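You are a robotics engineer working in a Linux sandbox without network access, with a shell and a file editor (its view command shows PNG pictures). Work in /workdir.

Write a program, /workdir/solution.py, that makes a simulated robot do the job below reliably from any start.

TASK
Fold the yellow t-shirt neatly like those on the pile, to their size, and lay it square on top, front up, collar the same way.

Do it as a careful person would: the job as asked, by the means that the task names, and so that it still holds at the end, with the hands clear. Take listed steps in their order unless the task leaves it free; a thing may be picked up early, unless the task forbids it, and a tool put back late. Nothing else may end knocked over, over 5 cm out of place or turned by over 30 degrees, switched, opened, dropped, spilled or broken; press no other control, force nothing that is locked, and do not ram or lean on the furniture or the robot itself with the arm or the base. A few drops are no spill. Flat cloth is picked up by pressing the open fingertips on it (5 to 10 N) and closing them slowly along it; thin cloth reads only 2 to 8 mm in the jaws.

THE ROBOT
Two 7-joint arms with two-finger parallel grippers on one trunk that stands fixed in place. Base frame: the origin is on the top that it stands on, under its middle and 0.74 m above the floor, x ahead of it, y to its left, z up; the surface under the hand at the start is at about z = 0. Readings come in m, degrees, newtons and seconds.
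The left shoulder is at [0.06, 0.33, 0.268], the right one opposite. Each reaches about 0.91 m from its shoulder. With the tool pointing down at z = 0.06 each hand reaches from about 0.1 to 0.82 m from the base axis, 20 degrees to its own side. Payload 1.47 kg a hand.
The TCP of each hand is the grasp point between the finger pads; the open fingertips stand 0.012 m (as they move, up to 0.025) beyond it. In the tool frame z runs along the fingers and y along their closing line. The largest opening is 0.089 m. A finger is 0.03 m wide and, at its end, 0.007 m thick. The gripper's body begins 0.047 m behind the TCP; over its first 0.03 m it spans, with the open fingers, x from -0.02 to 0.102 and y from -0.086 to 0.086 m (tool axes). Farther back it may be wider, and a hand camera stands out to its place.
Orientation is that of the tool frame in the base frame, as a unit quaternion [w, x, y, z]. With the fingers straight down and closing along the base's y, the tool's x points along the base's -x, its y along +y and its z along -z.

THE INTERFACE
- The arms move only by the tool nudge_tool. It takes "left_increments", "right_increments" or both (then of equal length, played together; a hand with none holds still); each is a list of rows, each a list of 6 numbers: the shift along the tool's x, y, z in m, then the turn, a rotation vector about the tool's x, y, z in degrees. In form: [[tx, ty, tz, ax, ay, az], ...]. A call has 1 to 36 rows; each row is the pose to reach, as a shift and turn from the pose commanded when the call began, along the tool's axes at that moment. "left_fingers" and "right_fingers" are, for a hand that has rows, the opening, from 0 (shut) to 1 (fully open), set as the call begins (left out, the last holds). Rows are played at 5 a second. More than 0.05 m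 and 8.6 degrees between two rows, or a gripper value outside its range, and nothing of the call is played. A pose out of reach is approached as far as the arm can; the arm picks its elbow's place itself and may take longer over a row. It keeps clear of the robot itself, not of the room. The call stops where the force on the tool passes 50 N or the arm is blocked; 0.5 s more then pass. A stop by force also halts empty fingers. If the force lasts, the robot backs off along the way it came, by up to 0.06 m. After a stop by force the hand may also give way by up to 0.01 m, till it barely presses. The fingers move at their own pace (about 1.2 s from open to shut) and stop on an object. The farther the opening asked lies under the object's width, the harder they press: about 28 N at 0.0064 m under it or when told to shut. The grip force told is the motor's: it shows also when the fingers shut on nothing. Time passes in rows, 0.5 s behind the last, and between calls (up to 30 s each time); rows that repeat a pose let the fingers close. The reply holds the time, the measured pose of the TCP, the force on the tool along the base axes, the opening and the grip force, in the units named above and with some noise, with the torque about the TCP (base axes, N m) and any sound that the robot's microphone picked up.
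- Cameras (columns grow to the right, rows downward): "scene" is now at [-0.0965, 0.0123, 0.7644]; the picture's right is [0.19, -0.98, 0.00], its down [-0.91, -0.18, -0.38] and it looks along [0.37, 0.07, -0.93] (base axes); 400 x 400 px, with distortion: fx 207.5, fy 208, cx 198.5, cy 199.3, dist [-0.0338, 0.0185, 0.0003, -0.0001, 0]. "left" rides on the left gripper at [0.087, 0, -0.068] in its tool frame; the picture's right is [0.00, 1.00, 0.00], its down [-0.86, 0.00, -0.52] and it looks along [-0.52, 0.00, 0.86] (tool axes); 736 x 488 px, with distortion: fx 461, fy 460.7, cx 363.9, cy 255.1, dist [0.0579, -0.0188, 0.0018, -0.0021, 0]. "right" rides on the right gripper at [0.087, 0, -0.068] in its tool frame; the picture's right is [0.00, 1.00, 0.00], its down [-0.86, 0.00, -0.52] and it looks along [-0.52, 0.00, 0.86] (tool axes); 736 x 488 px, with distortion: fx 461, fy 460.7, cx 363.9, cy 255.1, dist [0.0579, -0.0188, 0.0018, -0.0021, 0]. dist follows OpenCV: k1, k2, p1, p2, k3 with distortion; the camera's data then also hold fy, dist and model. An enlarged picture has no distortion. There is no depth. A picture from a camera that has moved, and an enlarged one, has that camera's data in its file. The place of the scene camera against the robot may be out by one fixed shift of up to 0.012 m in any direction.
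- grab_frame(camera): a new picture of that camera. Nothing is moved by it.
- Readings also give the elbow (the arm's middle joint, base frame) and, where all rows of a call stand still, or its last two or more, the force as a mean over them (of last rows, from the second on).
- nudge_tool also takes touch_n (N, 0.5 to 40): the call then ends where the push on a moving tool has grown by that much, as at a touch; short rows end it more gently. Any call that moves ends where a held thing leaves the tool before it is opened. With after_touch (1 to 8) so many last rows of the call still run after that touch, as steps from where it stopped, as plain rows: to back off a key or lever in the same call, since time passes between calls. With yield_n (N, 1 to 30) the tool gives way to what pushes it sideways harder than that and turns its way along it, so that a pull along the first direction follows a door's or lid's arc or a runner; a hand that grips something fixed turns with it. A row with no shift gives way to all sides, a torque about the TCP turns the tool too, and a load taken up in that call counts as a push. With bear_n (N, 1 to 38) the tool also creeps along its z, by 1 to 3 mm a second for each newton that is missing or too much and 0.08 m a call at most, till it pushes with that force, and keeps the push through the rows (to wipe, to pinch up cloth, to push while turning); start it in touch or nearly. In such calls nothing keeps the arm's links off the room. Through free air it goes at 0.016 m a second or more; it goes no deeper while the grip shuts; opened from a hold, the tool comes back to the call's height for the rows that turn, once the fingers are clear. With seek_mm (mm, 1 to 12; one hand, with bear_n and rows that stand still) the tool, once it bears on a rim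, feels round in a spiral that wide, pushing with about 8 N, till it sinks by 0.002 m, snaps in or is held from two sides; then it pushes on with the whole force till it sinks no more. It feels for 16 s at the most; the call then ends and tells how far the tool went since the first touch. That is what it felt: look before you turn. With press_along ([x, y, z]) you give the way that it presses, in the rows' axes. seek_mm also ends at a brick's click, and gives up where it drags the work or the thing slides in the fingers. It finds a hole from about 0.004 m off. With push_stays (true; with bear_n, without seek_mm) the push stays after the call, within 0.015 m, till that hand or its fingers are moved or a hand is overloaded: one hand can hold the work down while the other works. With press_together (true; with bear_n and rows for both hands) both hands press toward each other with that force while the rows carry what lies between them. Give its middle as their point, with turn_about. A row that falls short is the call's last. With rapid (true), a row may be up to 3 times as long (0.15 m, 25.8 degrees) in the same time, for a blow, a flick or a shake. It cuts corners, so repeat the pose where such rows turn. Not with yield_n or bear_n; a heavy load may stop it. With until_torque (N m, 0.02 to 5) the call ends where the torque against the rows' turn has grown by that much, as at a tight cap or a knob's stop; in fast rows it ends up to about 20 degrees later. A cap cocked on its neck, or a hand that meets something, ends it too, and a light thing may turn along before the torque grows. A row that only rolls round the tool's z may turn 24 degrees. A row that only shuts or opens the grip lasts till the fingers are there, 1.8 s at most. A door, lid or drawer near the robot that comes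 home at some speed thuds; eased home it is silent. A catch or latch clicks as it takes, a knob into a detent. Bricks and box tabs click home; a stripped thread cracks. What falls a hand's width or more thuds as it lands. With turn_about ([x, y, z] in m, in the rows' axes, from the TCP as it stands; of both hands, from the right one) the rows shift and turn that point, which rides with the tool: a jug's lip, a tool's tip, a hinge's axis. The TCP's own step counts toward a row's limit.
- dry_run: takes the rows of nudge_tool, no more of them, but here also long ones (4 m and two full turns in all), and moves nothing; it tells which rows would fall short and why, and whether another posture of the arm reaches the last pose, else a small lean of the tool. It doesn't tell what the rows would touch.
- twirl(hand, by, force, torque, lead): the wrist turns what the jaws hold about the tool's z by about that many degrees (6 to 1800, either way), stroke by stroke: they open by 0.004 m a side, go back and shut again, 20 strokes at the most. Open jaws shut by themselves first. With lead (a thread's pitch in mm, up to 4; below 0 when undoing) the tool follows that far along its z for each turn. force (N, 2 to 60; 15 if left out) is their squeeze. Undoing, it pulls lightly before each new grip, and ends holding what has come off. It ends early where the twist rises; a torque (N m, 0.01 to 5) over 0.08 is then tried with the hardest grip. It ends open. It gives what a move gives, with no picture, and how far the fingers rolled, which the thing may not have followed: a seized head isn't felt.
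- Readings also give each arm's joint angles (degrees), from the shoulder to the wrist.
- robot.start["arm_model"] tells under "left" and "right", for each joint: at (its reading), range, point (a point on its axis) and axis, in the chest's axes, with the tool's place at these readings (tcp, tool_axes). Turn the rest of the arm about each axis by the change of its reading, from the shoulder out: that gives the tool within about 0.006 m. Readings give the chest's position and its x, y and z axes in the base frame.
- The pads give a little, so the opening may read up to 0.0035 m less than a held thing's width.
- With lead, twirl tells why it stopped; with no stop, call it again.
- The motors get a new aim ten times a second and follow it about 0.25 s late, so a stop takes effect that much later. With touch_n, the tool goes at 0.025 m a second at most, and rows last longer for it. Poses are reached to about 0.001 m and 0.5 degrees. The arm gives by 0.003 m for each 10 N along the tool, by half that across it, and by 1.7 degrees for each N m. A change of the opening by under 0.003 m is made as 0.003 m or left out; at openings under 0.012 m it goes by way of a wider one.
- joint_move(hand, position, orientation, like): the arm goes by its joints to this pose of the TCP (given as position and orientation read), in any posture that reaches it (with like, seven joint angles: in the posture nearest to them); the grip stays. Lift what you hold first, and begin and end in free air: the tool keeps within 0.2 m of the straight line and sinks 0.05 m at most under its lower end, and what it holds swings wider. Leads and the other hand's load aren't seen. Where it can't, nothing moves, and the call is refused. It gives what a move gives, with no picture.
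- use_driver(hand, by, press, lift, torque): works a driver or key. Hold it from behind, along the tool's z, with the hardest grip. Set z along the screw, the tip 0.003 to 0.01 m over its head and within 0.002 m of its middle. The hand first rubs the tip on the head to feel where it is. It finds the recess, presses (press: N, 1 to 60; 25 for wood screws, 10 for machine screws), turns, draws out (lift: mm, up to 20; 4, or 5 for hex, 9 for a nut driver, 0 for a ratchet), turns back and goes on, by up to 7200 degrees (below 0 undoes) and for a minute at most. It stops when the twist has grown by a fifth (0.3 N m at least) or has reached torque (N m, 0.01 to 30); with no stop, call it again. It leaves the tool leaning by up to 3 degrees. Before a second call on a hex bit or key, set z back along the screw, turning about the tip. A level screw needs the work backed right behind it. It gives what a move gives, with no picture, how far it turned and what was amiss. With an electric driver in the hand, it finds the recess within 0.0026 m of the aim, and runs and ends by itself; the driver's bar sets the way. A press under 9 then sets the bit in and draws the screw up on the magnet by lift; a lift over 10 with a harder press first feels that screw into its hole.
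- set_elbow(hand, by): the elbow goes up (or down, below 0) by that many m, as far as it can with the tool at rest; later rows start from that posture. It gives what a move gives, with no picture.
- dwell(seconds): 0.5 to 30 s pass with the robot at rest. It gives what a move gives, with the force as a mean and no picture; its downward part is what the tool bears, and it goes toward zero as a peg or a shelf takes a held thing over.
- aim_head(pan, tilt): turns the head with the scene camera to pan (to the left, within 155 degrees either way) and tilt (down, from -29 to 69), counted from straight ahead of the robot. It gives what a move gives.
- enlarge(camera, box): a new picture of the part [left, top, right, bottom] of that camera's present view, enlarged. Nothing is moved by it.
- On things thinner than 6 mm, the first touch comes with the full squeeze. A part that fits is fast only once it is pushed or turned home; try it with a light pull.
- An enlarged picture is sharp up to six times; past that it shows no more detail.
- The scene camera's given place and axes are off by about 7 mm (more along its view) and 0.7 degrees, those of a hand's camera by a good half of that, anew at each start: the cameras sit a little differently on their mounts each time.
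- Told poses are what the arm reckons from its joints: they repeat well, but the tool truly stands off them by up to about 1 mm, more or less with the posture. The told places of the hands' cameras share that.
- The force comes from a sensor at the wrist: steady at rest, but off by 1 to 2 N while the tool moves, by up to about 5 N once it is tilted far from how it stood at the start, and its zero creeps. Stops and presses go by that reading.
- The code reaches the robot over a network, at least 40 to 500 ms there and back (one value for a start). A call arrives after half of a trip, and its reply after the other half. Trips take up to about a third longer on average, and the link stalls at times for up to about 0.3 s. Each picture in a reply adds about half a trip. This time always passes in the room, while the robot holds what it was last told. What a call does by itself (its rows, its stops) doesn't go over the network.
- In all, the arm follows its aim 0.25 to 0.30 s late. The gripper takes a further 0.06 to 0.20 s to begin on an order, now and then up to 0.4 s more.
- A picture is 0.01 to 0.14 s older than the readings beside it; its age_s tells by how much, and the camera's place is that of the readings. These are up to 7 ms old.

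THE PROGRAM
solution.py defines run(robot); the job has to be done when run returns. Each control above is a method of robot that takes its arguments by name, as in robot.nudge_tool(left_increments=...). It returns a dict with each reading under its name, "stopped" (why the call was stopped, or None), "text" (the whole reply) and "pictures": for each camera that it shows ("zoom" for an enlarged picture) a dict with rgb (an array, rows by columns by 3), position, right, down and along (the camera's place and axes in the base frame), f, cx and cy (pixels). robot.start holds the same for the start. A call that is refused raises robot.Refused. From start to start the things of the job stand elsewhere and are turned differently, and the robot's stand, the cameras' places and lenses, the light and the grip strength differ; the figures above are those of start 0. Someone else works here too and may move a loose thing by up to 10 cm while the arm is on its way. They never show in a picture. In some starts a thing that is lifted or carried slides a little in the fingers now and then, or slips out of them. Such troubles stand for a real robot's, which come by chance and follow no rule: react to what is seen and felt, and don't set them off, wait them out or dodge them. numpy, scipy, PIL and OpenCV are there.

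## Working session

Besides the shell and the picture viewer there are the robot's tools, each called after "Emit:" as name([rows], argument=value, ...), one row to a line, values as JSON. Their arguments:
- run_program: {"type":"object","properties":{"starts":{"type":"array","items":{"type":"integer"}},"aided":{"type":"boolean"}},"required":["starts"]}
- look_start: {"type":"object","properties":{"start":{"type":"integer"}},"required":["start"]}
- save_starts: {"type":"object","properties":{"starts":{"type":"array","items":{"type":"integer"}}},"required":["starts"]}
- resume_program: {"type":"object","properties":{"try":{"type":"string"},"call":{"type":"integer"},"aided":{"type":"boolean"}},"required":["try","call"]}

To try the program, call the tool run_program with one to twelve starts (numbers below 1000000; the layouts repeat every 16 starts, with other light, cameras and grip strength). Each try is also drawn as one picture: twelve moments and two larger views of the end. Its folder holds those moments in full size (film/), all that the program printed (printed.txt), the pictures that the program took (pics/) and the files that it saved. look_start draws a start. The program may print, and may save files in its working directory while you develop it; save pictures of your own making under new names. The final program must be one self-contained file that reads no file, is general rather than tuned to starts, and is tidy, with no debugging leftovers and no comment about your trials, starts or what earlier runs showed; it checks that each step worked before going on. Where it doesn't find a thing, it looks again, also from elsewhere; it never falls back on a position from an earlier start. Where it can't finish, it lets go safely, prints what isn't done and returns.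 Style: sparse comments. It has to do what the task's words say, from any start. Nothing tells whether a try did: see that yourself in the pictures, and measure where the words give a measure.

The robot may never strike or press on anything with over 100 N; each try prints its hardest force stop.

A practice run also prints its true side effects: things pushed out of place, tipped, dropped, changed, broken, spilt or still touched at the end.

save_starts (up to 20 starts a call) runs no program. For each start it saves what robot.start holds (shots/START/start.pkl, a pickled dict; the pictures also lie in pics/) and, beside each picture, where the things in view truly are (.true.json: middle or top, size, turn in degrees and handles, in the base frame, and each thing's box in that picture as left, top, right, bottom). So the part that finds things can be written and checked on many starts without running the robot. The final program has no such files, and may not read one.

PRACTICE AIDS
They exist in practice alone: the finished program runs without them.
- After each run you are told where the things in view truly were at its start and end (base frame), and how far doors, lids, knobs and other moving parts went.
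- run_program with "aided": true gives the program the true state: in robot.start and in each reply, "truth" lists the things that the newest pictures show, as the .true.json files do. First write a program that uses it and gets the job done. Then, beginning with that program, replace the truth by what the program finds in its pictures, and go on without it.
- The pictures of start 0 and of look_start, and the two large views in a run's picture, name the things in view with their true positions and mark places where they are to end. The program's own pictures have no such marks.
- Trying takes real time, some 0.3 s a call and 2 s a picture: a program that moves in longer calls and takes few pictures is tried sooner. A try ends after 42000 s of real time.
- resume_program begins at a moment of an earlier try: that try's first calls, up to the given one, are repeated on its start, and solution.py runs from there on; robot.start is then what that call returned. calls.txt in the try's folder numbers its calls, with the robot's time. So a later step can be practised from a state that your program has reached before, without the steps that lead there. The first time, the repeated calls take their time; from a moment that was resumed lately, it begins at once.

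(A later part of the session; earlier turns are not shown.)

```bash
cd /workdir; awk '/STEP by_shoulders/{c++} c==1' runs/020_start147/log.txt | head -100 | cut -c1-150; python3 dev/rect.py 020 "147,149,157:cuffs,hem,shoulders,strip,failed" -w 260 -c 8 -o /tmp/m2.png
```

```text
STEP by_shoulders
PLAN cost 0.541 [ 0.256  0.172  0.    27.577  0.13 ] {'left': 90, 'right': 90} [ 0.2  -0.02] 130.0 -1.0 crowd 0.004 cpu 1.4
#129 joint_move left t=252.8 real=4344 
   l 0.226 0.230 0.292 h117 l(-21,2) F[0.0, 0.6, -0.3] w0.0319 g0 q[20, -37, 1, 133, 6, 103, 139] sw0.01 ex-0.07
   r 0.400 -0.331 0.329 h-66 l(0,0) F[0.1, -0.5, 0.5] w0.0316 g0 q[0, -26, 0, 121, 0, 84, 65] sw0.00 ex-0.02
#130 joint_move right t=257.0 real=4354 
   l 0.226 0.230 0.292 h117 l(-21,2) F[-0.2, 0.4, -0.2] w0.0319 g0 q[20, -37, 1, 133, 6, 103, 139] sw0.01 ex-0.07
   r 0.286 0.115 0.183 h120 l(-6,15) F[0.1, -0.4, 0.7] w0.0316 g0 q[52, 0, 5, 123, 17, 48, -72] sw0.00 ex0.09
#131 {'left_fingers': 0.34, 'right_fingers': 0.34} rows=12 t=260.4 real=4370 
   l 0.226 0.230 0.072 h127 l(-6,9) F[0.0, 0.5, 0.0] w0.0293 g0 q[20, -38, 16, 170, 7, 56, 154] sw0.05 ex-0.08
   r 0.286 0.115 0.071 h124 l(-20,30) F[0.1, -0.2, 0.9] w0.0316 g0 q[45, 13, 6, 130, 57, 39, -118] sw0.01 ex0.14
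#133 {'bear_n': 6} rows=4 t=261.9 real=4397 
   l 0.225 0.231 0.062 h127 l(-6,9) F[0.2, 0.2, 0.1] w0.0293 g0 q[20, -36, 17, 172, 8, 54, 154] sw0.05 ex-0.07
   r 0.284 0.119 0.065 h124 l(-20,30) F[0.2, -0.2, 1.0] w0.0316 g0 q[45, 14, 6, 129, 58, 38, -119] sw0.01 ex0.14
#134 {'bear_n': 6} rows=4 t=263.3 real=4438 
   l 0.224 0.233 0.052 h127 l(-6,9) F[0.2, 0.2, 0.2] w0.0293 g0 q[20, -35, 17, 173, 8, 51, 155] sw0.05 ex-0.07
   r 0.281 0.123 0.060 h124 l(-20,30) F[0.0, -0.3, 0.5] w0.0316 g0 q[45, 15, 7, 129, 58, 38, -119] sw0.01 ex0.14
#135 {'bear_n': 6} rows=4 t=264.7 real=4479 
   l 0.225 0.233 0.047 h127 l(-6,8) F[0.0, -0.1, 6.7] w0.0293 g1 q[20, -34, 17, 173, 8, 49, 155] sw0.05 ex-0.06
   r 0.279 0.127 0.053 h124 l(-20,30) F[0.5, -1.8, 3.4] w0.0316 g0 q[45, 16, 8, 129, 59, 36, -120] sw0.01 ex0.15
#136 {'bear_n': 6} rows=4 t=266.1 real=4518 
   l 0.225 0.233 0.047 h127 l(-6,8) F[-0.1, -0.3, 5.6] w0.0293 g0 q[20, -34, 17, 173, 8, 49, 155] sw0.05 ex-0.06
   r 0.279 0.127 0.053 h124 l(-20,30) F[0.6, -2.5, 5.4] w0.0316 g0 q[45, 16, 8, 129, 60, 36, -120] sw0.01 ex0.15
#137 {'bear_n': 6, 'left_fingers': 0.0, 'right_fingers': 0.0} rows=1 t=271.7 real=4695 
   l 0.224 0.234 0.047 h126 l(-6,8) F[0.3, 0.1, 5.9] w0.0012 g1 q[20, -34, 17, 173, 8, 49, 154] sw0.05 ex-0.06
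   r 0.278 0.128 0.052 h124 l(-20,30) F[0.4, -2.5, 6.6] w0.0024 g24 q[45, 17, 8, 128, 59, 36, -120] sw0.01 ex0.15
#138 {'bear_n': 2, 'left_fingers': 0.39, 'right_fingers': 0.39} rows=1 t=273.1 real=4742 
   l 0.223 0.234 0.046 h127 l(-6,9) F[-1.2, 1.1, 4.8] w0.0355 g0 q[20, -34, 18, 173, 8, 49, 155] sw0.05 ex-0.06
   r 0.278 0.128 0.052 h124 l(-20,30) F[-0.5, -0.8, 4.4] w0.0352 g0 q[45, 17, 8, 129, 60, 36, -120] sw0.01 ex0.15
#139 set_elbow left t=274.0 real=4767 
   l 0.223 0.234 0.046 h127 l(-6,9) F[-1.2, 0.9, 4.9] w0.0355 g0 q[20, -34, 18, 173, 8, 49, 155] sw0.05 ex-0.06
   r 0.278 0.128 0.052 h124 l(-20,30) F[-0.6, -0.7, 4.5] w0.0352 g0 q[45, 16, 8, 129, 60, 36, -120] sw0.01 ex0.15
#140 {} rows=3 t=275.2 real=4795 
   l 0.232 0.234 0.071 h124 l(-7,9) F[-0.4, 0.0, 0.1] w0.0352 g0 q[18, -35, 16, 169, 6, 56, 151] sw0.05 ex-0.07
   r 0.293 0.119 0.070 h123 l(-20,30) F[0.0, -0.7, 0.5] w0.0352 g0 q[44, 14, 6, 128, 56, 40, -118] sw0.01 ex0.14
#141 {'bear_n': 8} rows=4 t=276.6 real=4818 
   l 0.231 0.237 0.058 h124 l(-7,9) F[-0.1, 0.4, 0.1] w0.0352 g0 q[18, -33, 16, 171, 6, 52, 151] sw0.05 ex-0.06
   r 0.289 0.125 0.061 h123 l(-20,30) F[0.2, -0.2, 0.4] w0.0352 g0 q[44, 16, 7, 127, 57, 38, -118] sw0.01 ex0.15
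#142 {'bear_n': 8} rows=4 t=278.0 real=4852 
   l 0.230 0.238 0.048 h124 l(-7,9) F[-0.1, 1.5, 8.6] w0.0355 g2 q[18, -32, 17, 172, 7, 49, 151] sw0.04 ex-0.05
   r 0.287 0.130 0.054 h123 l(-20,30) F[1.1, -1.9, 4.2] w0.0352 g0 q[44, 17, 8, 127, 58, 37, -119] sw0.01 ex0.15
#143 {'bear_n': 8} rows=4 t=279.4 real=4903 
   l 0.230 0.238 0.048 h124 l(-7,9) F[0.1, 1.5, 8.5] w0.0355 g1 q[18, -32, 17, 172, 7, 49, 151] sw0.04 ex-0.05
   r 0.287 0.131 0.053 h123 l(-19,30) F[1.7, -2.7, 6.0] w0.0355 g0 q[44, 17, 8, 127, 58, 36, -119] sw0.01 ex0.15
#144 {'bear_n': 8, 'left_fingers': 0.0, 'right_fingers': 0.0} rows=1 t=285.0 real=5138 
   l 0.231 0.238 0.047 h125 l(-7,9) F[0.0, 0.7, 8.5] w0.0043 g6 q[18, -32, 17, 172, 7, 49, 151] sw0.04 ex-0.05
   r 0.285 0.134 0.052 h123 l(-19,30) F[0.5, -2.4, 9.8] w0.0024 g4 q[44, 18, 8, 127, 59, 36, -119] sw0.01 ex0.15
#145 set_elbow left t=286.6 real=5206 
   l 0.231 0.238 0.047 h125 l(-7,9) F[-0.1, 0.7, 8.6] w0.0043 g6 q[18, -32, 17, 172, 7, 49, 151] sw0.04 ex-0.05
   r 0.285 0.134 0.052 h123 l(-19,30) F[0.4, -2.3, 9.9] w0.0024 g4 q[44, 18, 8, 127, 59, 36, -119] sw0.01 ex0.15
#146 {} rows=9 t=289.0 real=5265 
   l 0.325 0.282 0.330 h125 l(-5,-11) F[0.0, 0.0, -0.3] w0.0029 g3 q[8, -36, -6, 128, 7, 92, 128] sw0.03 ex-0.07
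   r 0.379 0.178 0.328 h129 l(-9,18) F[-0.3, -0.8, 0.3] w0.0024 g3 q[46, 15, 5, 80, 17, 75, -81] sw0.00 ex0.15
   SHORT right [ 0.001 -0.001 -0.006 -0.095 -0.542 -0.485] left joints allow a turn about the tool's z of: [360.0, -120.0] | right joints allow a turn
#147 set_elbow left t=289.9 real=5278 
   l 0.324 0.282 0.329 h125 l(-5,-11) F[-0.1, 0.1, -0.4] w0.0029 g3 q[8, -36, -6, 128, 7, 92, 128] sw0.03 ex-0.07
   r 0.379 0.178 0.328 h129 l(-9,18) F[0.0, -0.5, 0.3] w0.0024 g4 q[46, 15, 5, 80, 17, 74, -81] sw0.00 ex0.15
#148 {} rows=8 t=292.9 real=5334 
   l 0.389 0.214 0.460 h112 l(-2,-18) F[-0.2, -0.2, -0.2] w0.0029 g3 q[14, -20, -7, 96, 16, 102, 123] sw0.01 ex0.01
   r 0.421 0.103 0.459 h117 l(-1,12) F[0.0, -0.4, 0.5] w0.0024 g3 q[43, 21, 2, 47, 8, 102, -68] sw0.00 ex0.17
#149 {} rows=13 t=296.4 real=5423 
   l 0.468 -0.088 0.459 h74 l(3,-13) F[0.0, 0.1, -0.5] w0.0029 g2 q[35, 22, 11, 48, 2, 97, 119] sw0.01 ex0.18
   r 0.424 -0.196 0.461 h70 l(3,24) F[0.2, -0.5, 0.7] w0.0024 g3 q[29, -20, -18, 99, 15, 92, -56] sw0.04 ex0.02
#150 {} rows=9 t=298.9 real=5470 
   l 0.521 -0.312 0.459 h49 l(24,-39) F[0.1, -0.5, -0.7] w0.0029 g3 q[46, 37, 13, 45, -6, 52, 104] sw0.01 ex0.20
   r 0.432 -0.387 0.460 h44 l(3,10) F[0.4, -0.4, 0.3] w0.0024 g4 q[18, -15, -27, 89, 3, 103, -51] sw0.04 ex0.04
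== hang call 151 {'name': 'yellow t-shirt', 'centre': [0.47, -0.374, 0.269], 'corners': [[0.544, -0.436, 0.091], [0.534, -0.284, 0.306], [0.443, -0.32
#152 {'touch_n': 2.5} rows=10 t=300.9 real=5521 stopped in row 5 (left hand): the held thing left the tool; the commanded pose is now the measured one
   l 0.545 -0.293 0.460 h48 l(24,-39) F[-0.1, -0.4, 0.3] w0.0000 g20 q[43, 36, 14, 47, -4, 51, 101] sw0.01 ex0.21
   r 0.409 -0.406 0.459 h44 l(2,9) F[0.1, -0.2, 0.1] w0.0024 g4 q[17, -18, -27, 91, 1, 104, -52] sw0.05 ex0.02
TROUBLE by_shoulders Trouble('the cloth is not in the fingers')
#153 set_elbow right t=303.2 real=5545 
   l 0.545 -0.293 0.460 h48 l(24,-39) F[0.1, -0.3, 0.2] w0.0000 g19 q[43, 36, 14, 47, -4, 51, 101] sw0.01 ex0.21
   r 0.409 -0.406 0.459 h44 l(2,9) F[0.2, -0.2, 0.1] w0.0024 g4 q[17, -18, -27, 91, 1, 104, -52] sw0.05 ex0.02
#154 {} rows=14 t=307.5 real=5593 
   l 0.462 -0.130 0.459 h67 l(10,-12) F[-0.4, 0.0, 0.3] w0.0000 g20 q[43, 22, 8, 49, -3, 91, 117] sw0.01 ex0.17
   r 0.375 -0.283 0.460 h66 l(0,-0) F[0.5, -0.6, 0.6] w0.0024 g4 q[25, -23, -11, 96, -4, 106, -52] sw0.03 ex0.00
#155 set_elbow right t=308.4 real=5639 
   l 0.462 -0.130 0.459 h67 l(10,-12) F[-0.4, 0.1, 0.3] w0.0000 g20 q[43, 22, 8, 49, -3, 91, 117] sw0.01 ex0.17
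   r 0.375 -0.283 0.460 h66 l(0,-0) F[0.4, -0.3, 0.6] w0.0024 g4 q[25, -23, -11, 96, -4, 106, -52] sw0.03 ex0.00
#156 {} rows=8 t=311.5 real=5764 
   l 0.358 0.047 0.460 h92 l(-0,-1) F[-0.1, 0.3, 0.2] w0.0000 g19 q[38, -5, 4, 80, 1, 104, 134] sw0.00 ex0.07
   r 0.342 -0.129 0.461 h91 l(-0,1) F[0.4, -0.5, 0.0] w0.0024 g4 q[34, -17, 0, 91, 0, 105, -55] sw0.00 ex0.03
#157 {} rows=19 t=315.9 real=5994 
   l 0.216 0.264 0.109 h125 l(-21,1) F[-0.1, 0.7, -0.1] w0.0000 g20 q[25, -35, -9, 163, 0, 72, 142] sw0.03 ex-0.05
   r 0.299 0.108 0.110 h127 l(1,6) F[0.2, -0.7, 1.0] w0.0024 g3 q[45, 8, 15, 124, 0, 41, -65] sw0.01 ex0.12
#158 {'left_fingers': 0.56, 'right_fingers': 0.56} rows=1 t=317.5 real=6077 
   l 0.216 0.263 0.110 h124 l(-21,1) F[0.1, 0.1, -0.1] w0.0499 g0 q[25, -36, -9, 163, 0, 72, 143] sw0.03 ex-0.06
   r 0.299 0.108 0.110 h127 l(1,6) F[0.2, -0.5, 0.7] w0.0504 g0 q[45, 8, 15, 125, 0, 41, -65] sw0.01 ex0.12
#159 set_elbow left t=318.4 real=6097 
   l 0.216 0.263 0.110 h124 l(-21,1) F[0.2, 0.3, 0.0] w0.0499 g0 q[25, -36, -9, 163, 0, 72, 143] sw0.03 ex-0.05
   r 0.299 0.108 0.110 h127 l(1,6) F[0.4, -0.7, 0.6] w0.0504 g0 q[45, 8, 15, 125, 0, 41, -65] sw0.01 ex0.12
#160 {} rows=1 t=319.9 real=6130 
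   l 0.231 0.263 0.149 h124 l(-21,1) F[-0.3, 0.4, 0.0] w0.0499 g0 q[25, -36, -10, 156, 0, 79, 143] sw0.03 ex-0.06
   r 0.298 0.105 0.150 h127 l(1,6) F[0.2, -0.7, 0.4] w0.0504 g0 q[44, 4, 16, 122, 0, 47, -66] sw0.01 ex0.10
#161 joint_move left t=321.8 real=6140 
   l 0.400 0.331 0.330 h90 l(-0,0) F[0.3, 0.1, 0.1] w0.0499 g0 q[-1, -26, 0, 121, 0, 85, 89] sw0.00 ex-0.02
   r 0.299 0.105 0.149 h127 l(1,6) F[0.2, -0.5, 0.4] w0.0504 g0 q[44, 4, 16, 122, 0, 47, -66] sw0.01 ex0.10
#162 joint_move right t=323.6 real=6145 
   l 0.400 0.330 0.330 h90 l(-0,0) F[0.0, 0.1, 0.1] w0.0499 g0 q[-1, -26, 0, 121, 0, 85, 89] sw0.00 ex-0.02
```

```bash
cd /workdir; ls dev runs | head -100; wc -l dev/p?.py
```

```text
dev:
build.sh
col.py
col2.py
col3.py
dbg.py
drift.py
e1.py
e10.py
e11.py
e12.py
e13.py
e14.py
e15.py
e2.py
e3.py
e4.py
e5.py
e6.py
e7.py
e8.py
e9.py
ed13.py
ed13b.py
ed14.py
ed15.py
endpics.py
ends.py
ghost.py
hng.py
inject.py
layouts.pkl
lib0.py
lib1.py
log.py
looks.py
mock.py
mock2.py
mockall.sh
mont.py
old
p1.py
p2.py
p3.py
p4.py
p5.py
p6.py
pho.py
photo.py
pinches.py
pk.py
pk2.py
plans.py
rect.py
stk.py
strips.py
sub.py
t1.py
t10.py
t11.py
t12.py
t13.py
t2.py
t3.py
t4.py
t5.py
t6.py
t7.py
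t8.py
t9.py
tables.pkl
taper.py
tck.py
util.py
wid.py

runs:
003_start1
004_start1
004_start11
004_start4
005_start0
006_start1
006_start10
006_start11
006_start12
006_start2
006_start3
006_start4
006_start5
008_start0
008_start12
008_start13
008_start14
008_start15
008_start17
008_start2
008_start3
008_start6
  306 dev/p1.py
  104 dev/p2.py
  379 dev/p3.py
  170 dev/p4.py
  222 dev/p5.py
   11 dev/p6.py
   13 dev/pk.py
 1205 total
```

```bash
cd /workdir; cat dev/p1.py dev/p2.py
```

```text
"""Spread the yellow t-shirt front up, tuck its sides under, and lay it on the pile folded in half."""
import cv2
import numpy as np
from scipy import linalg, ndimage, optimize, stats
from scipy.spatial.transform import Rotation

HANDS = ("left", "right")
SIDE = {"left": 1, "right": -1}
BASE = {"left": np.array([0.06, 0.33]), "right": np.array([0.06, -0.33])}
SHOULDER_Z = 0.268
UPPER_ARM, FOREARM = 0.298, 0.351
TIP = 0.0243            # fingertips beyond the TCP, with the jaws nearly shut
WRIST = 0.271           # fingertips to the wrist, along the tool
WRIST_OFFSET = 0.076
MAX_TWIST = 166.0       # of the hand against the arm's direction
OPEN = 0.089

# Balls that stand for the robot's shape: x, y, z and radius.
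HAND_BALLS = np.array([[0, 0, -0.02, 0.022], [0, 0.035, -0.08, 0.028], [0, -0.035, -0.08, 0.028],
                       [0, 0, -0.12, 0.045], [0.048, 0, -0.1, 0.03], [0.082, 0, -0.1, 0.035], [0, 0, -0.19, 0.047], [0, 0, -0.27, 0.055]])
FIXED_BALLS = {hand: np.array([[0, 0, z, 0.035] for z in np.arange(0.02, 0.4, 0.06)] + [[-0.08, 0, 0.78, 0.09]]
                              + [[*base, z, 0.07] for base in BASE.values() for z in (0.04, 0.15)]
                              + [[*base, 0.26, 0.085 if owner == hand else 0.1] for owner, base in BASE.items()])
               for hand in HANDS}


class Trouble(Exception):
    """A step did not work."""


def unit(deg):
    return np.stack([np.cos(np.radians(deg)), np.sin(np.radians(deg))], -1)


def angle(v):
    return np.degrees(np.arctan2(v[..., 1], v[..., 0]))


def wrap(deg, period=360.0):
    return (deg + period / 2) % period - period / 2


def norm(v):
    return np.sqrt(np.sum(np.square(v), -1))


def dot(a, b):
    return np.sum(a * b, -1)


def left_of(v):
    return np.stack([-v[..., 1], v[..., 0]], -1)


def over(x):
    return np.maximum(x, 0)


def joined(*parts):
    """Joins vectors and numbers along the last axis; the first part is a vector."""
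    parts = [np.asarray(part, float) for part in parts]
    shape = np.broadcast_shapes(parts[0].shape[:-1], *(part.shape for part in parts[1:]))
    return np.concatenate([np.broadcast_to(parts[0], shape + parts[0].shape[-1:]),
                           *(np.broadcast_to(part, shape)[..., None] for part in parts[1:])], -1)


def inside(polygon, points):
    """How far the points lie inside a convex polygon; negative outside."""
    edges = np.roll(polygon, -1, 0) - polygon
    normals = left_of(edges) / norm(edges)[:, None] * np.sign(dot(left_of(edges[0]), edges[1]))
    return np.min(points @ normals.T - dot(polygon, normals), -1)


# A pose is [x, y, z of the fingertips, heading of the hand camera, lean of the fingers along x and y].

def axes(poses):
    """The tool's x, y and z axes, as rows."""
    lean = np.radians(poses[..., 4:])
    tilt = norm(lean)
    z = joined(np.sinc(tilt / np.pi)[..., None] * lean, -np.cos(tilt))
    flat = joined(unit(poses[..., 3]), 0)
    x = flat - (dot(flat, z) / (1 - z[..., 2]))[..., None] * (z - (0, 0, 1))
    return np.stack([x, np.cross(z, x), z], -2)


def azimuth(hand, xy):
    return angle(np.asarray(xy)[..., :2] - BASE[hand])


def skeleton(hand, tips, pointing):
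    """Elbow and wrist from the shoulder, and by how much the arm is overstretched or the elbow swings back."""
    flange = tips - (*BASE[hand], SHOULDER_Z) - WRIST * pointing
    out = joined(flange[..., :2] / norm(flange[..., :2])[..., None], 0)
    aside = out - pointing * dot(out, pointing)[..., None]
    wrist = flange - WRIST_OFFSET * aside / norm(aside)[..., None]
    span = norm(wrist)
    rise = np.arctan2(wrist[..., 2], dot(wrist, out)) + np.arccos(
        np.clip((UPPER_ARM ** 2 + span ** 2 - FOREARM ** 2) / (2 * UPPER_ARM * span), -1, 1))
    elbow = UPPER_ARM * joined(out[..., :2] * np.cos(rise)[..., None], np.sin(rise))
    return elbow, wrist, over(span - 0.635) + over(0.125 - span) + over(-0.135 - dot(elbow, out))


def upright(hand, tips, heading):
    """The most upright poses in reach."""
    out = unit(azimuth(hand, tips))
    tilts = np.arange(-36.0, 46.0, 3.0)
    pointing = joined(out[..., None, :] * np.sin(np.radians(tilts))[:, None], -np.cos(np.radians(tilts)))
    strain = skeleton(hand, np.asarray(tips)[..., None, :], pointing)[2]
    tilt = tilts[np.argmin(strain + 2e-4 * abs(tilts), -1)]
    return joined(tips, heading, tilt * out[..., 0], tilt * out[..., 1])


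def overlap(a, b):
    """How deep two sets of balls reach into each other."""
    a, b = a[..., :, None, :], b[..., None, :, :]
    return np.max(a[..., 3] + b[..., 3] - norm(a[..., :3] - b[..., :3]), (-1, -2))


def faults(table, poses, slack=0):
    """Everything that speaks against these poses of the hands, in metres. The slack is room that they can still make between them."""
    found, balls = [], []
    for hand, pose in poses.items():
        frame = axes(pose)
        elbow, wrist, strain = skeleton(hand, pose[..., :3], frame[..., 2, :])
        grip = joined(pose[..., None, :3] + HAND_BALLS[:, :3] @ frame, HAND_BALLS[:, 3])
        links = np.stack([elbow * 0.5] + [elbow + t * (wrist - elbow) for t in (0, 0.25, 0.5, 0.75, 1)], -2)
        balls.append(np.concatenate([grip, joined(links + (*BASE[hand], SHOULDER_Z), 0.06)], -2))
        twist = abs(pose[..., 3] - angle(wrist))
        beyond = np.max(grip[..., 3] - inside(table, grip[..., :2]), -1)
        found += [3 * strain, over(overlap(grip, FIXED_BALLS[hand]) + 0.02), 0.003 * over(twist - MAX_TWIST), 3 * over(beyond)]
    if len(balls) == 2:
        depth = overlap(*balls) - slack
        found.append(over(depth + 0.02) + 5 * over(depth - 0.025))
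    return np.stack(found, -1)


def eased(table, wished, still, level=False, stiff=False):
    """Bends the headings and leans of the paths as far as their faults demand.

    The hands in still stand where they are. With level, the fingertips end at one height.
    With stiff, the hands give way mainly by leaning along their closing lines.
    """
    hands, start = list(wished), np.stack(list(wished.values()), 1)
    count, size = len(start), 3 * len(hands)

    def poses(bend):
        bent = start + np.concatenate([0 * bend, bend], -1)
        return {hand: bent[..., k, :] for k, hand in enumerate(hands)}

    def errors(bend):
        paths = poses(bend)
        rest = {hand: np.broadcast_to(pose, bend.shape[:-2] + (6,)) for hand, pose in still.items()}
        tilts = [dot(path[..., 4:], left_of(unit(path[..., 3]))) for path in paths.values()]
        uneven = 5 * level * (np.arange(count) == count - 1)[:, None] * np.stack(tilts, -1)
        twists = 0.5 * bend[..., 0], 1.5 * dot(bend[..., 1:], unit(start[..., 3]))
        return np.concatenate([1000 * faults(table, {**paths, **rest}), uneven, *(stiff * twist for twist in twists)], -1)

    if abs(errors(np.zeros((count, len(hands), 3)))).max() < 1:
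        return wished
    smooth = np.kron(np.vstack([0.1 * np.eye(count), 0.4 * (np.eye(count) - np.eye(count, k=-1))]), np.eye(size))

    def residuals(x):
        return np.concatenate([errors(x.reshape(count, -1, 3)).ravel(), smooth @ x])

    def slopes(x):
        tries = errors(x.reshape(count, -1, 3) + 0.2 * np.eye(size + 1, size).reshape(size + 1, 1, -1, 3))
        return np.vstack([linalg.block_diag(*np.moveaxis(tries[:-1] - tries[-1], 0, -1) / 0.2), smooth])

    plain = np.stack([upright(hand, path[:, :3], path[:, 3]) - path for hand, path in wished.items()], 1)[..., 3:]
    first = min((share * plain.ravel() for share in (0, 0.5, 1)), key=lambda x: norm(residuals(x)))
    best = optimize.least_squares(residuals, first, slopes, x_scale=10, ftol=2e-4, max_nfev=50)
    return poses(best.x.reshape(count, -1, 3))


def stepped(now, goals, step, turn):
    """Cuts the hands' ways from now through their goals into rows of limited size."""
    keys = np.stack([np.vstack([now[hand], *way]) for hand, way in goals.items()], 1)
    rows = []
    for a, b in zip(keys, keys[1:]):
        tilt = np.radians(np.maximum(norm(a[:, 4:]), norm(b[:, 4:])))
        swing = norm((b - a)[:, 3:]) * np.sqrt(1 + np.sin(tilt / 2))
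        count = max(1, int(np.ceil(max(norm((b - a)[:, :3]).max() / step, swing.max() / turn))))
        rows += list(np.linspace(a, b, count + 1)[1:])
    return dict(zip(goals, np.moveaxis(rows, 1, 0)))


class Arms:
    """Moves the two hands through poses in the base frame."""

    def __init__(self, robot, table):
        self.robot = robot
        self.table = table
        self.state = robot.start

    def call(self, name, **args):
        reply = getattr(self.robot, name)(**args)
        if "left_position" in reply:
            self.state = reply
        return reply

    def frame(self, hand):
        w, x, y, z = self.state[hand + "_orientation"]
        return np.array(self.state[hand + "_position"]), Rotation.from_quat([x, y, z, w])

    def pose(self, hand):
        tcp, turn = self.frame(hand)
        axis = turn.apply([0, 0, 1])
        lean = axis[:2] / max(norm(axis[:2]), 1e-9) * np.degrees(np.arccos(np.clip(-axis[2], -1, 1)))
        erect = Rotation.from_rotvec([-lean[1], lean[0], 0], degrees=True) * turn
        rough = azimuth(hand, tcp) + SIDE[hand] * self.state[hand + "_joint angles"][6]
        heading = rough + wrap(angle(erect.apply([1, 0, 0])) - rough)
        return np.array([*(tcp + TIP * axis), heading, *lean])

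    def poses(self):
        return {hand: self.pose(hand) for hand in HANDS}

    def width(self, hand):
        return self.state[hand + "_width"]

    def force(self, hand):
        return np.array(self.state[hand + "_force"])

    def play(self, paths, opening=None, **options):
        """Runs one pose a row. Returns why the robot stopped, or None."""
        for first in range(0, max(map(len, paths.values())), 36):
            args = dict(options)
            for hand, path in paths.items():
                tcp, turn = self.frame(hand)
                path = path[first:first + 36]
                frames = axes(path)
                shifts = turn.inv().apply(path[:, :3] - TIP * frames[:, 2] - tcp)
                turns = (turn.inv() * Rotation.from_matrix(frames.transpose(0, 2, 1))).as_rotvec(degrees=True)
                args[hand + "_increments"] = np.hstack([shifts, turns]).tolist()
                if opening is not None:
                    args[hand + "_fingers"] = opening / OPEN
            stopped = self.call("nudge_tool", **args)["stopped"]
            if stopped:
                return stopped
        return None

    def swivel(self, hand):
        """How far the elbow has drifted from its highest place."""
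        pose = self.pose(hand)
        elbow = skeleton(hand, pose[:3], axes(pose)[2])[0] + (*BASE[hand], SHOULDER_Z)
        return norm(elbow - self.state[hand + "_elbow"])

    def raise_elbows(self, paths):
        """Takes the drift out of an elbow that could swing back into the room on this path. Returns whether one had drifted."""
        drifted = False
        for hand, path in paths.items():
            room = skeleton(hand, path[:, :3], axes(path)[:, 2])[0][:, 0].min() + BASE[hand][0]
            if self.swivel(hand) > np.clip(room + 0.03, 0.025, 0.09):
                self.call("set_elbow", hand=hand, by=0.15)
                drifted = True
        return drifted

    def move(self, goals, opening=None, step=0.045, level=False, stiff=False, **options):
        """Takes each hand through its list of poses, in step with the other."""
        now = self.poses()
        still = {hand: now[hand] for hand in HANDS if hand not in goals}
        paths = eased(self.table, stepped(now, goals, step, 6.5), still, level, stiff)
        drift = np.max([abs(np.gradient(azimuth(hand, np.vstack([now[hand], path])))[1:])
                        * np.interp(norm(path[:, :2] - BASE[hand]), (0.3, 0.45), (1, 0.3))
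                        for hand, path in paths.items()], 0)
        legs = (np.cumsum(drift) * 0.999 / (drift.sum() + 1e-9) * np.ceil(drift.sum() / 22)).astype(int)
        for rows in np.split(np.arange(len(legs)), np.flatnonzero(np.diff(legs)) + 1):
            stopped = self.follow({hand: path[rows] for hand, path in paths.items()}, opening, **options)
            if stopped:
                return stopped
        return None

    def follow(self, paths, opening, **options):
        """Plays the paths, and their rest again where the hands fell short because an elbow had drifted."""
        self.raise_elbows(paths)
        for _ in range(2):
            stopped = self.play(stepped(self.poses(), paths, 0.046, 8.2), opening, **options)
            misses = np.max([norm(path[:, :3] - self.pose(hand)[:3]) for hand, path in paths.items()], 0)
            paths = {hand: path[np.argmin(misses):] for hand, path in paths.items()}
            if stopped or misses[-1] < 0.02 or not self.raise_elbows(paths):
                break
        return stopped

    def travel(self, hand, pose):
        """Takes an empty hand through free air, and ends with the elbow at its highest."""
        ends = np.array([self.pose(hand), pose])
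        ways, reach = np.linspace(*azimuth(hand, ends), 12), np.linspace(*norm(ends[:, :2] - BASE[hand]), 12)
        arc = np.linspace(*ends, 12)
        arc[:, :2] = BASE[hand] + reach[:, None] * unit(ways)
        risk = faults(self.table, {name: arc if name == hand else np.tile(self.pose(name), (12, 1)) for name in HANDS}).sum(-1)
        if risk.max() < risk[[0, -1]].max() + 0.005:
            frame = axes(pose)
            x, y, z, w = Rotation.from_matrix(frame.T).as_quat()
            like = [-SIDE[hand] * ways[-1], -20, 0, 120, 0, 80, SIDE[hand] * (pose[3] - ways[-1])]
            try:
                return self.call("joint_move", hand=hand, position=(pose[:3] - TIP * frame[2]).tolist(),
                                 orientation=[w, x, y, z], like=like)["stopped"]
            except self.robot.Refused:
                pass
        return self.move({hand: [pose]})

    def stay(self, hands, rows, opening=None, **options):
        for hand in hands:
            options[hand + "_increments"] = [[0.0] * 6] * rows
            if opening is not None:
                options[hand + "_fingers"] = opening / OPEN
        return self.call("nudge_tool", **options)["stopped"]


def project(camera, points):
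    turn = np.array([camera["right"], camera["down"], camera["along"]])
    x, y, z = np.moveaxis((points - np.asarray(camera["position"])) @ turn.T, -1, 0)
    x, y = x / np.maximum(z, 1e-3), y / np.maximum(z, 1e-3)
    if camera.get("dist") is not None:
        k1, k2, p1, p2, k3 = camera["dist"]
        r2 = np.minimum(x * x + y * y, 3.0)
        scale = 1 + k1 * r2 + k2 * r2 ** 2 + k3 * r2 ** 3
        x, y = (x * scale + 2 * p1 * x * y + p2 * (r2 + 2 * x * x),
                y * scale + p1 * (r2 + 2 * y * y) + 2 * p2 * x * y)
    return np.stack([camera["f"] * x + camera["cx"], camera.get("fy", camera["f"]) * y + camera["cy"]], -1)


def corrected(camera, fix):
    turn = Rotation.from_rotvec(fix[3:])
    return {**camera, "position": camera["position"] + fix[:3],
            **{name: turn.apply(camera[name]) for name in ("right", "down", "along")}}


def sample(picture, points):
    uv = project(picture, points).astype(np.float32)
    return cv2.remap(picture["rgb"], uv[..., 0], uv[..., 1], cv2.INTER_LINEAR)


def tint(rgb):
    """Logarithms of red over green, blue over green, and green."""
    log = np.log(cv2.GaussianBlur(rgb.astype(np.float32), (0, 0), 0.7) + 4)
    return np.stack([log[..., 0] - log[..., 1], log[..., 2] - log[..., 1], log[..., 1]], -1)


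def disc(radius):
    return cv2.getStructuringElement(cv2.MORPH_ELLIPSE, (2 * radius + 1,) * 2)


def opened(mask, radius):
    return cv2.morphologyEx(mask.astype(np.uint8), cv2.MORPH_OPEN, disc(radius)) > 0


def closed(mask, radius):
    return cv2.morphologyEx(mask.astype(np.uint8), cv2.MORPH_CLOSE, disc(radius)) > 0


def largest(mask):
    labels, count = ndimage.label(mask)
    return labels == 1 + np.argmax(np.bincount(labels.ravel())[1:]) if count else mask


class Grid:
    """A square raster on the table: rows run along x, columns along y."""

    def __init__(self, centre, half, cell):
        self.cell = cell
        self.origin = np.asarray(centre, float) - half
        self.size = int(round(2 * half / cell))
        self.xy = self.origin + cell * np.moveaxis(np.indices((self.size,) * 2), 0, -1)

    def draw(self, polygon):
        mask = np.zeros((self.size,) * 2, np.uint8)
        corners = np.round((polygon - self.origin)[:, ::-1] / self.cell * 16).astype(np.int32)
        return cv2.fillPoly(mask, [corners], 1, shift=4) > 0

    def outline(self, mask):
        contours, _ = cv2.findContours(mask.astype(np.uint8), cv2.RETR_EXTERNAL, cv2.CHAIN_APPROX_NONE)
        return self.origin + self.cell * max(contours, key=len)[:, 0, ::-1]

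    def read(self, values, points):
        index = np.moveaxis((points - self.origin) / self.cell, -1, 0)
        return ndimage.map_coordinates(values, index, order=1, mode="nearest")


def find_table(picture):
    """The table top's corners and its tint."""
    grid = Grid((0.25, 0.0), 1.0, 0.005)
    colour = tint(sample(picture, joined(grid.xy, 0)))
    wood = np.median(colour[np.all(abs(grid.xy - (0.32, 0)) < (0.2, 0.3), -1)], 0)
    smooth = cv2.GaussianBlur(colour, (0, 0), 1.0)
    edge = np.sqrt(sum(np.sum(g ** 2, -1) for g in np.gradient(smooth, axis=(0, 1))))
    top = largest(opened(np.all(abs(colour - wood) < (0.08, 0.1, 0.45), -1) & (edge < 0.025), 3))
    centre, size, turn = cv2.minAreaRect(grid.xy[top].astype(np.float32))
    return cv2.boxPoints((centre, (size[0] + 0.015, size[1] + 0.015), turn)).astype(float), wood


def find_tips(picture, pose):
    """Where an edge of the shut fingertips is, where the picture shows it, and how well it matches."""
    across, along = np.meshgrid(0.0005 * np.arange(-120, 121), 0.0005 * np.arange(-150, 91))
    points = pose[:3] + joined([-0.007], across, along) @ axes(pose)
    light = sample(picture, points).max(-1).astype(np.float32)
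    dark = -np.clip(light / max(np.percentile(light, 70), 1), 0.35, 0.7)
    y, z = across[90:166, 80:161], along[90:166, 80:161]
    shape = (abs(y) < 0.006) & (z < 0) | (abs(y) < 0.013) & (z < -0.0125)
    score = cv2.matchTemplate(dark.astype(np.float32), shape.astype(np.float32), cv2.TM_CCOEFF_NORMED)
    row, column = np.unravel_index(np.argmax(score), score.shape)
    return points[150, 120], points[row + 60, column + 40], score.max()


def camera_fix(sightings):
    """The shift and turn of the scene camera that explain where the fingertips were seen."""
    def errors(fix):
        misses = [(project(corrected(picture, fix), true) - project(picture, seen)) / picture["f"] / 0.0015
                  for picture, true, seen in sightings]
        return np.concatenate([*misses, fix[:3] / 0.008, fix[3:] / 0.012])
    return optimize.least_squares(errors, np.zeros(6), x_scale=0.01, loss="soft_l1").x
```

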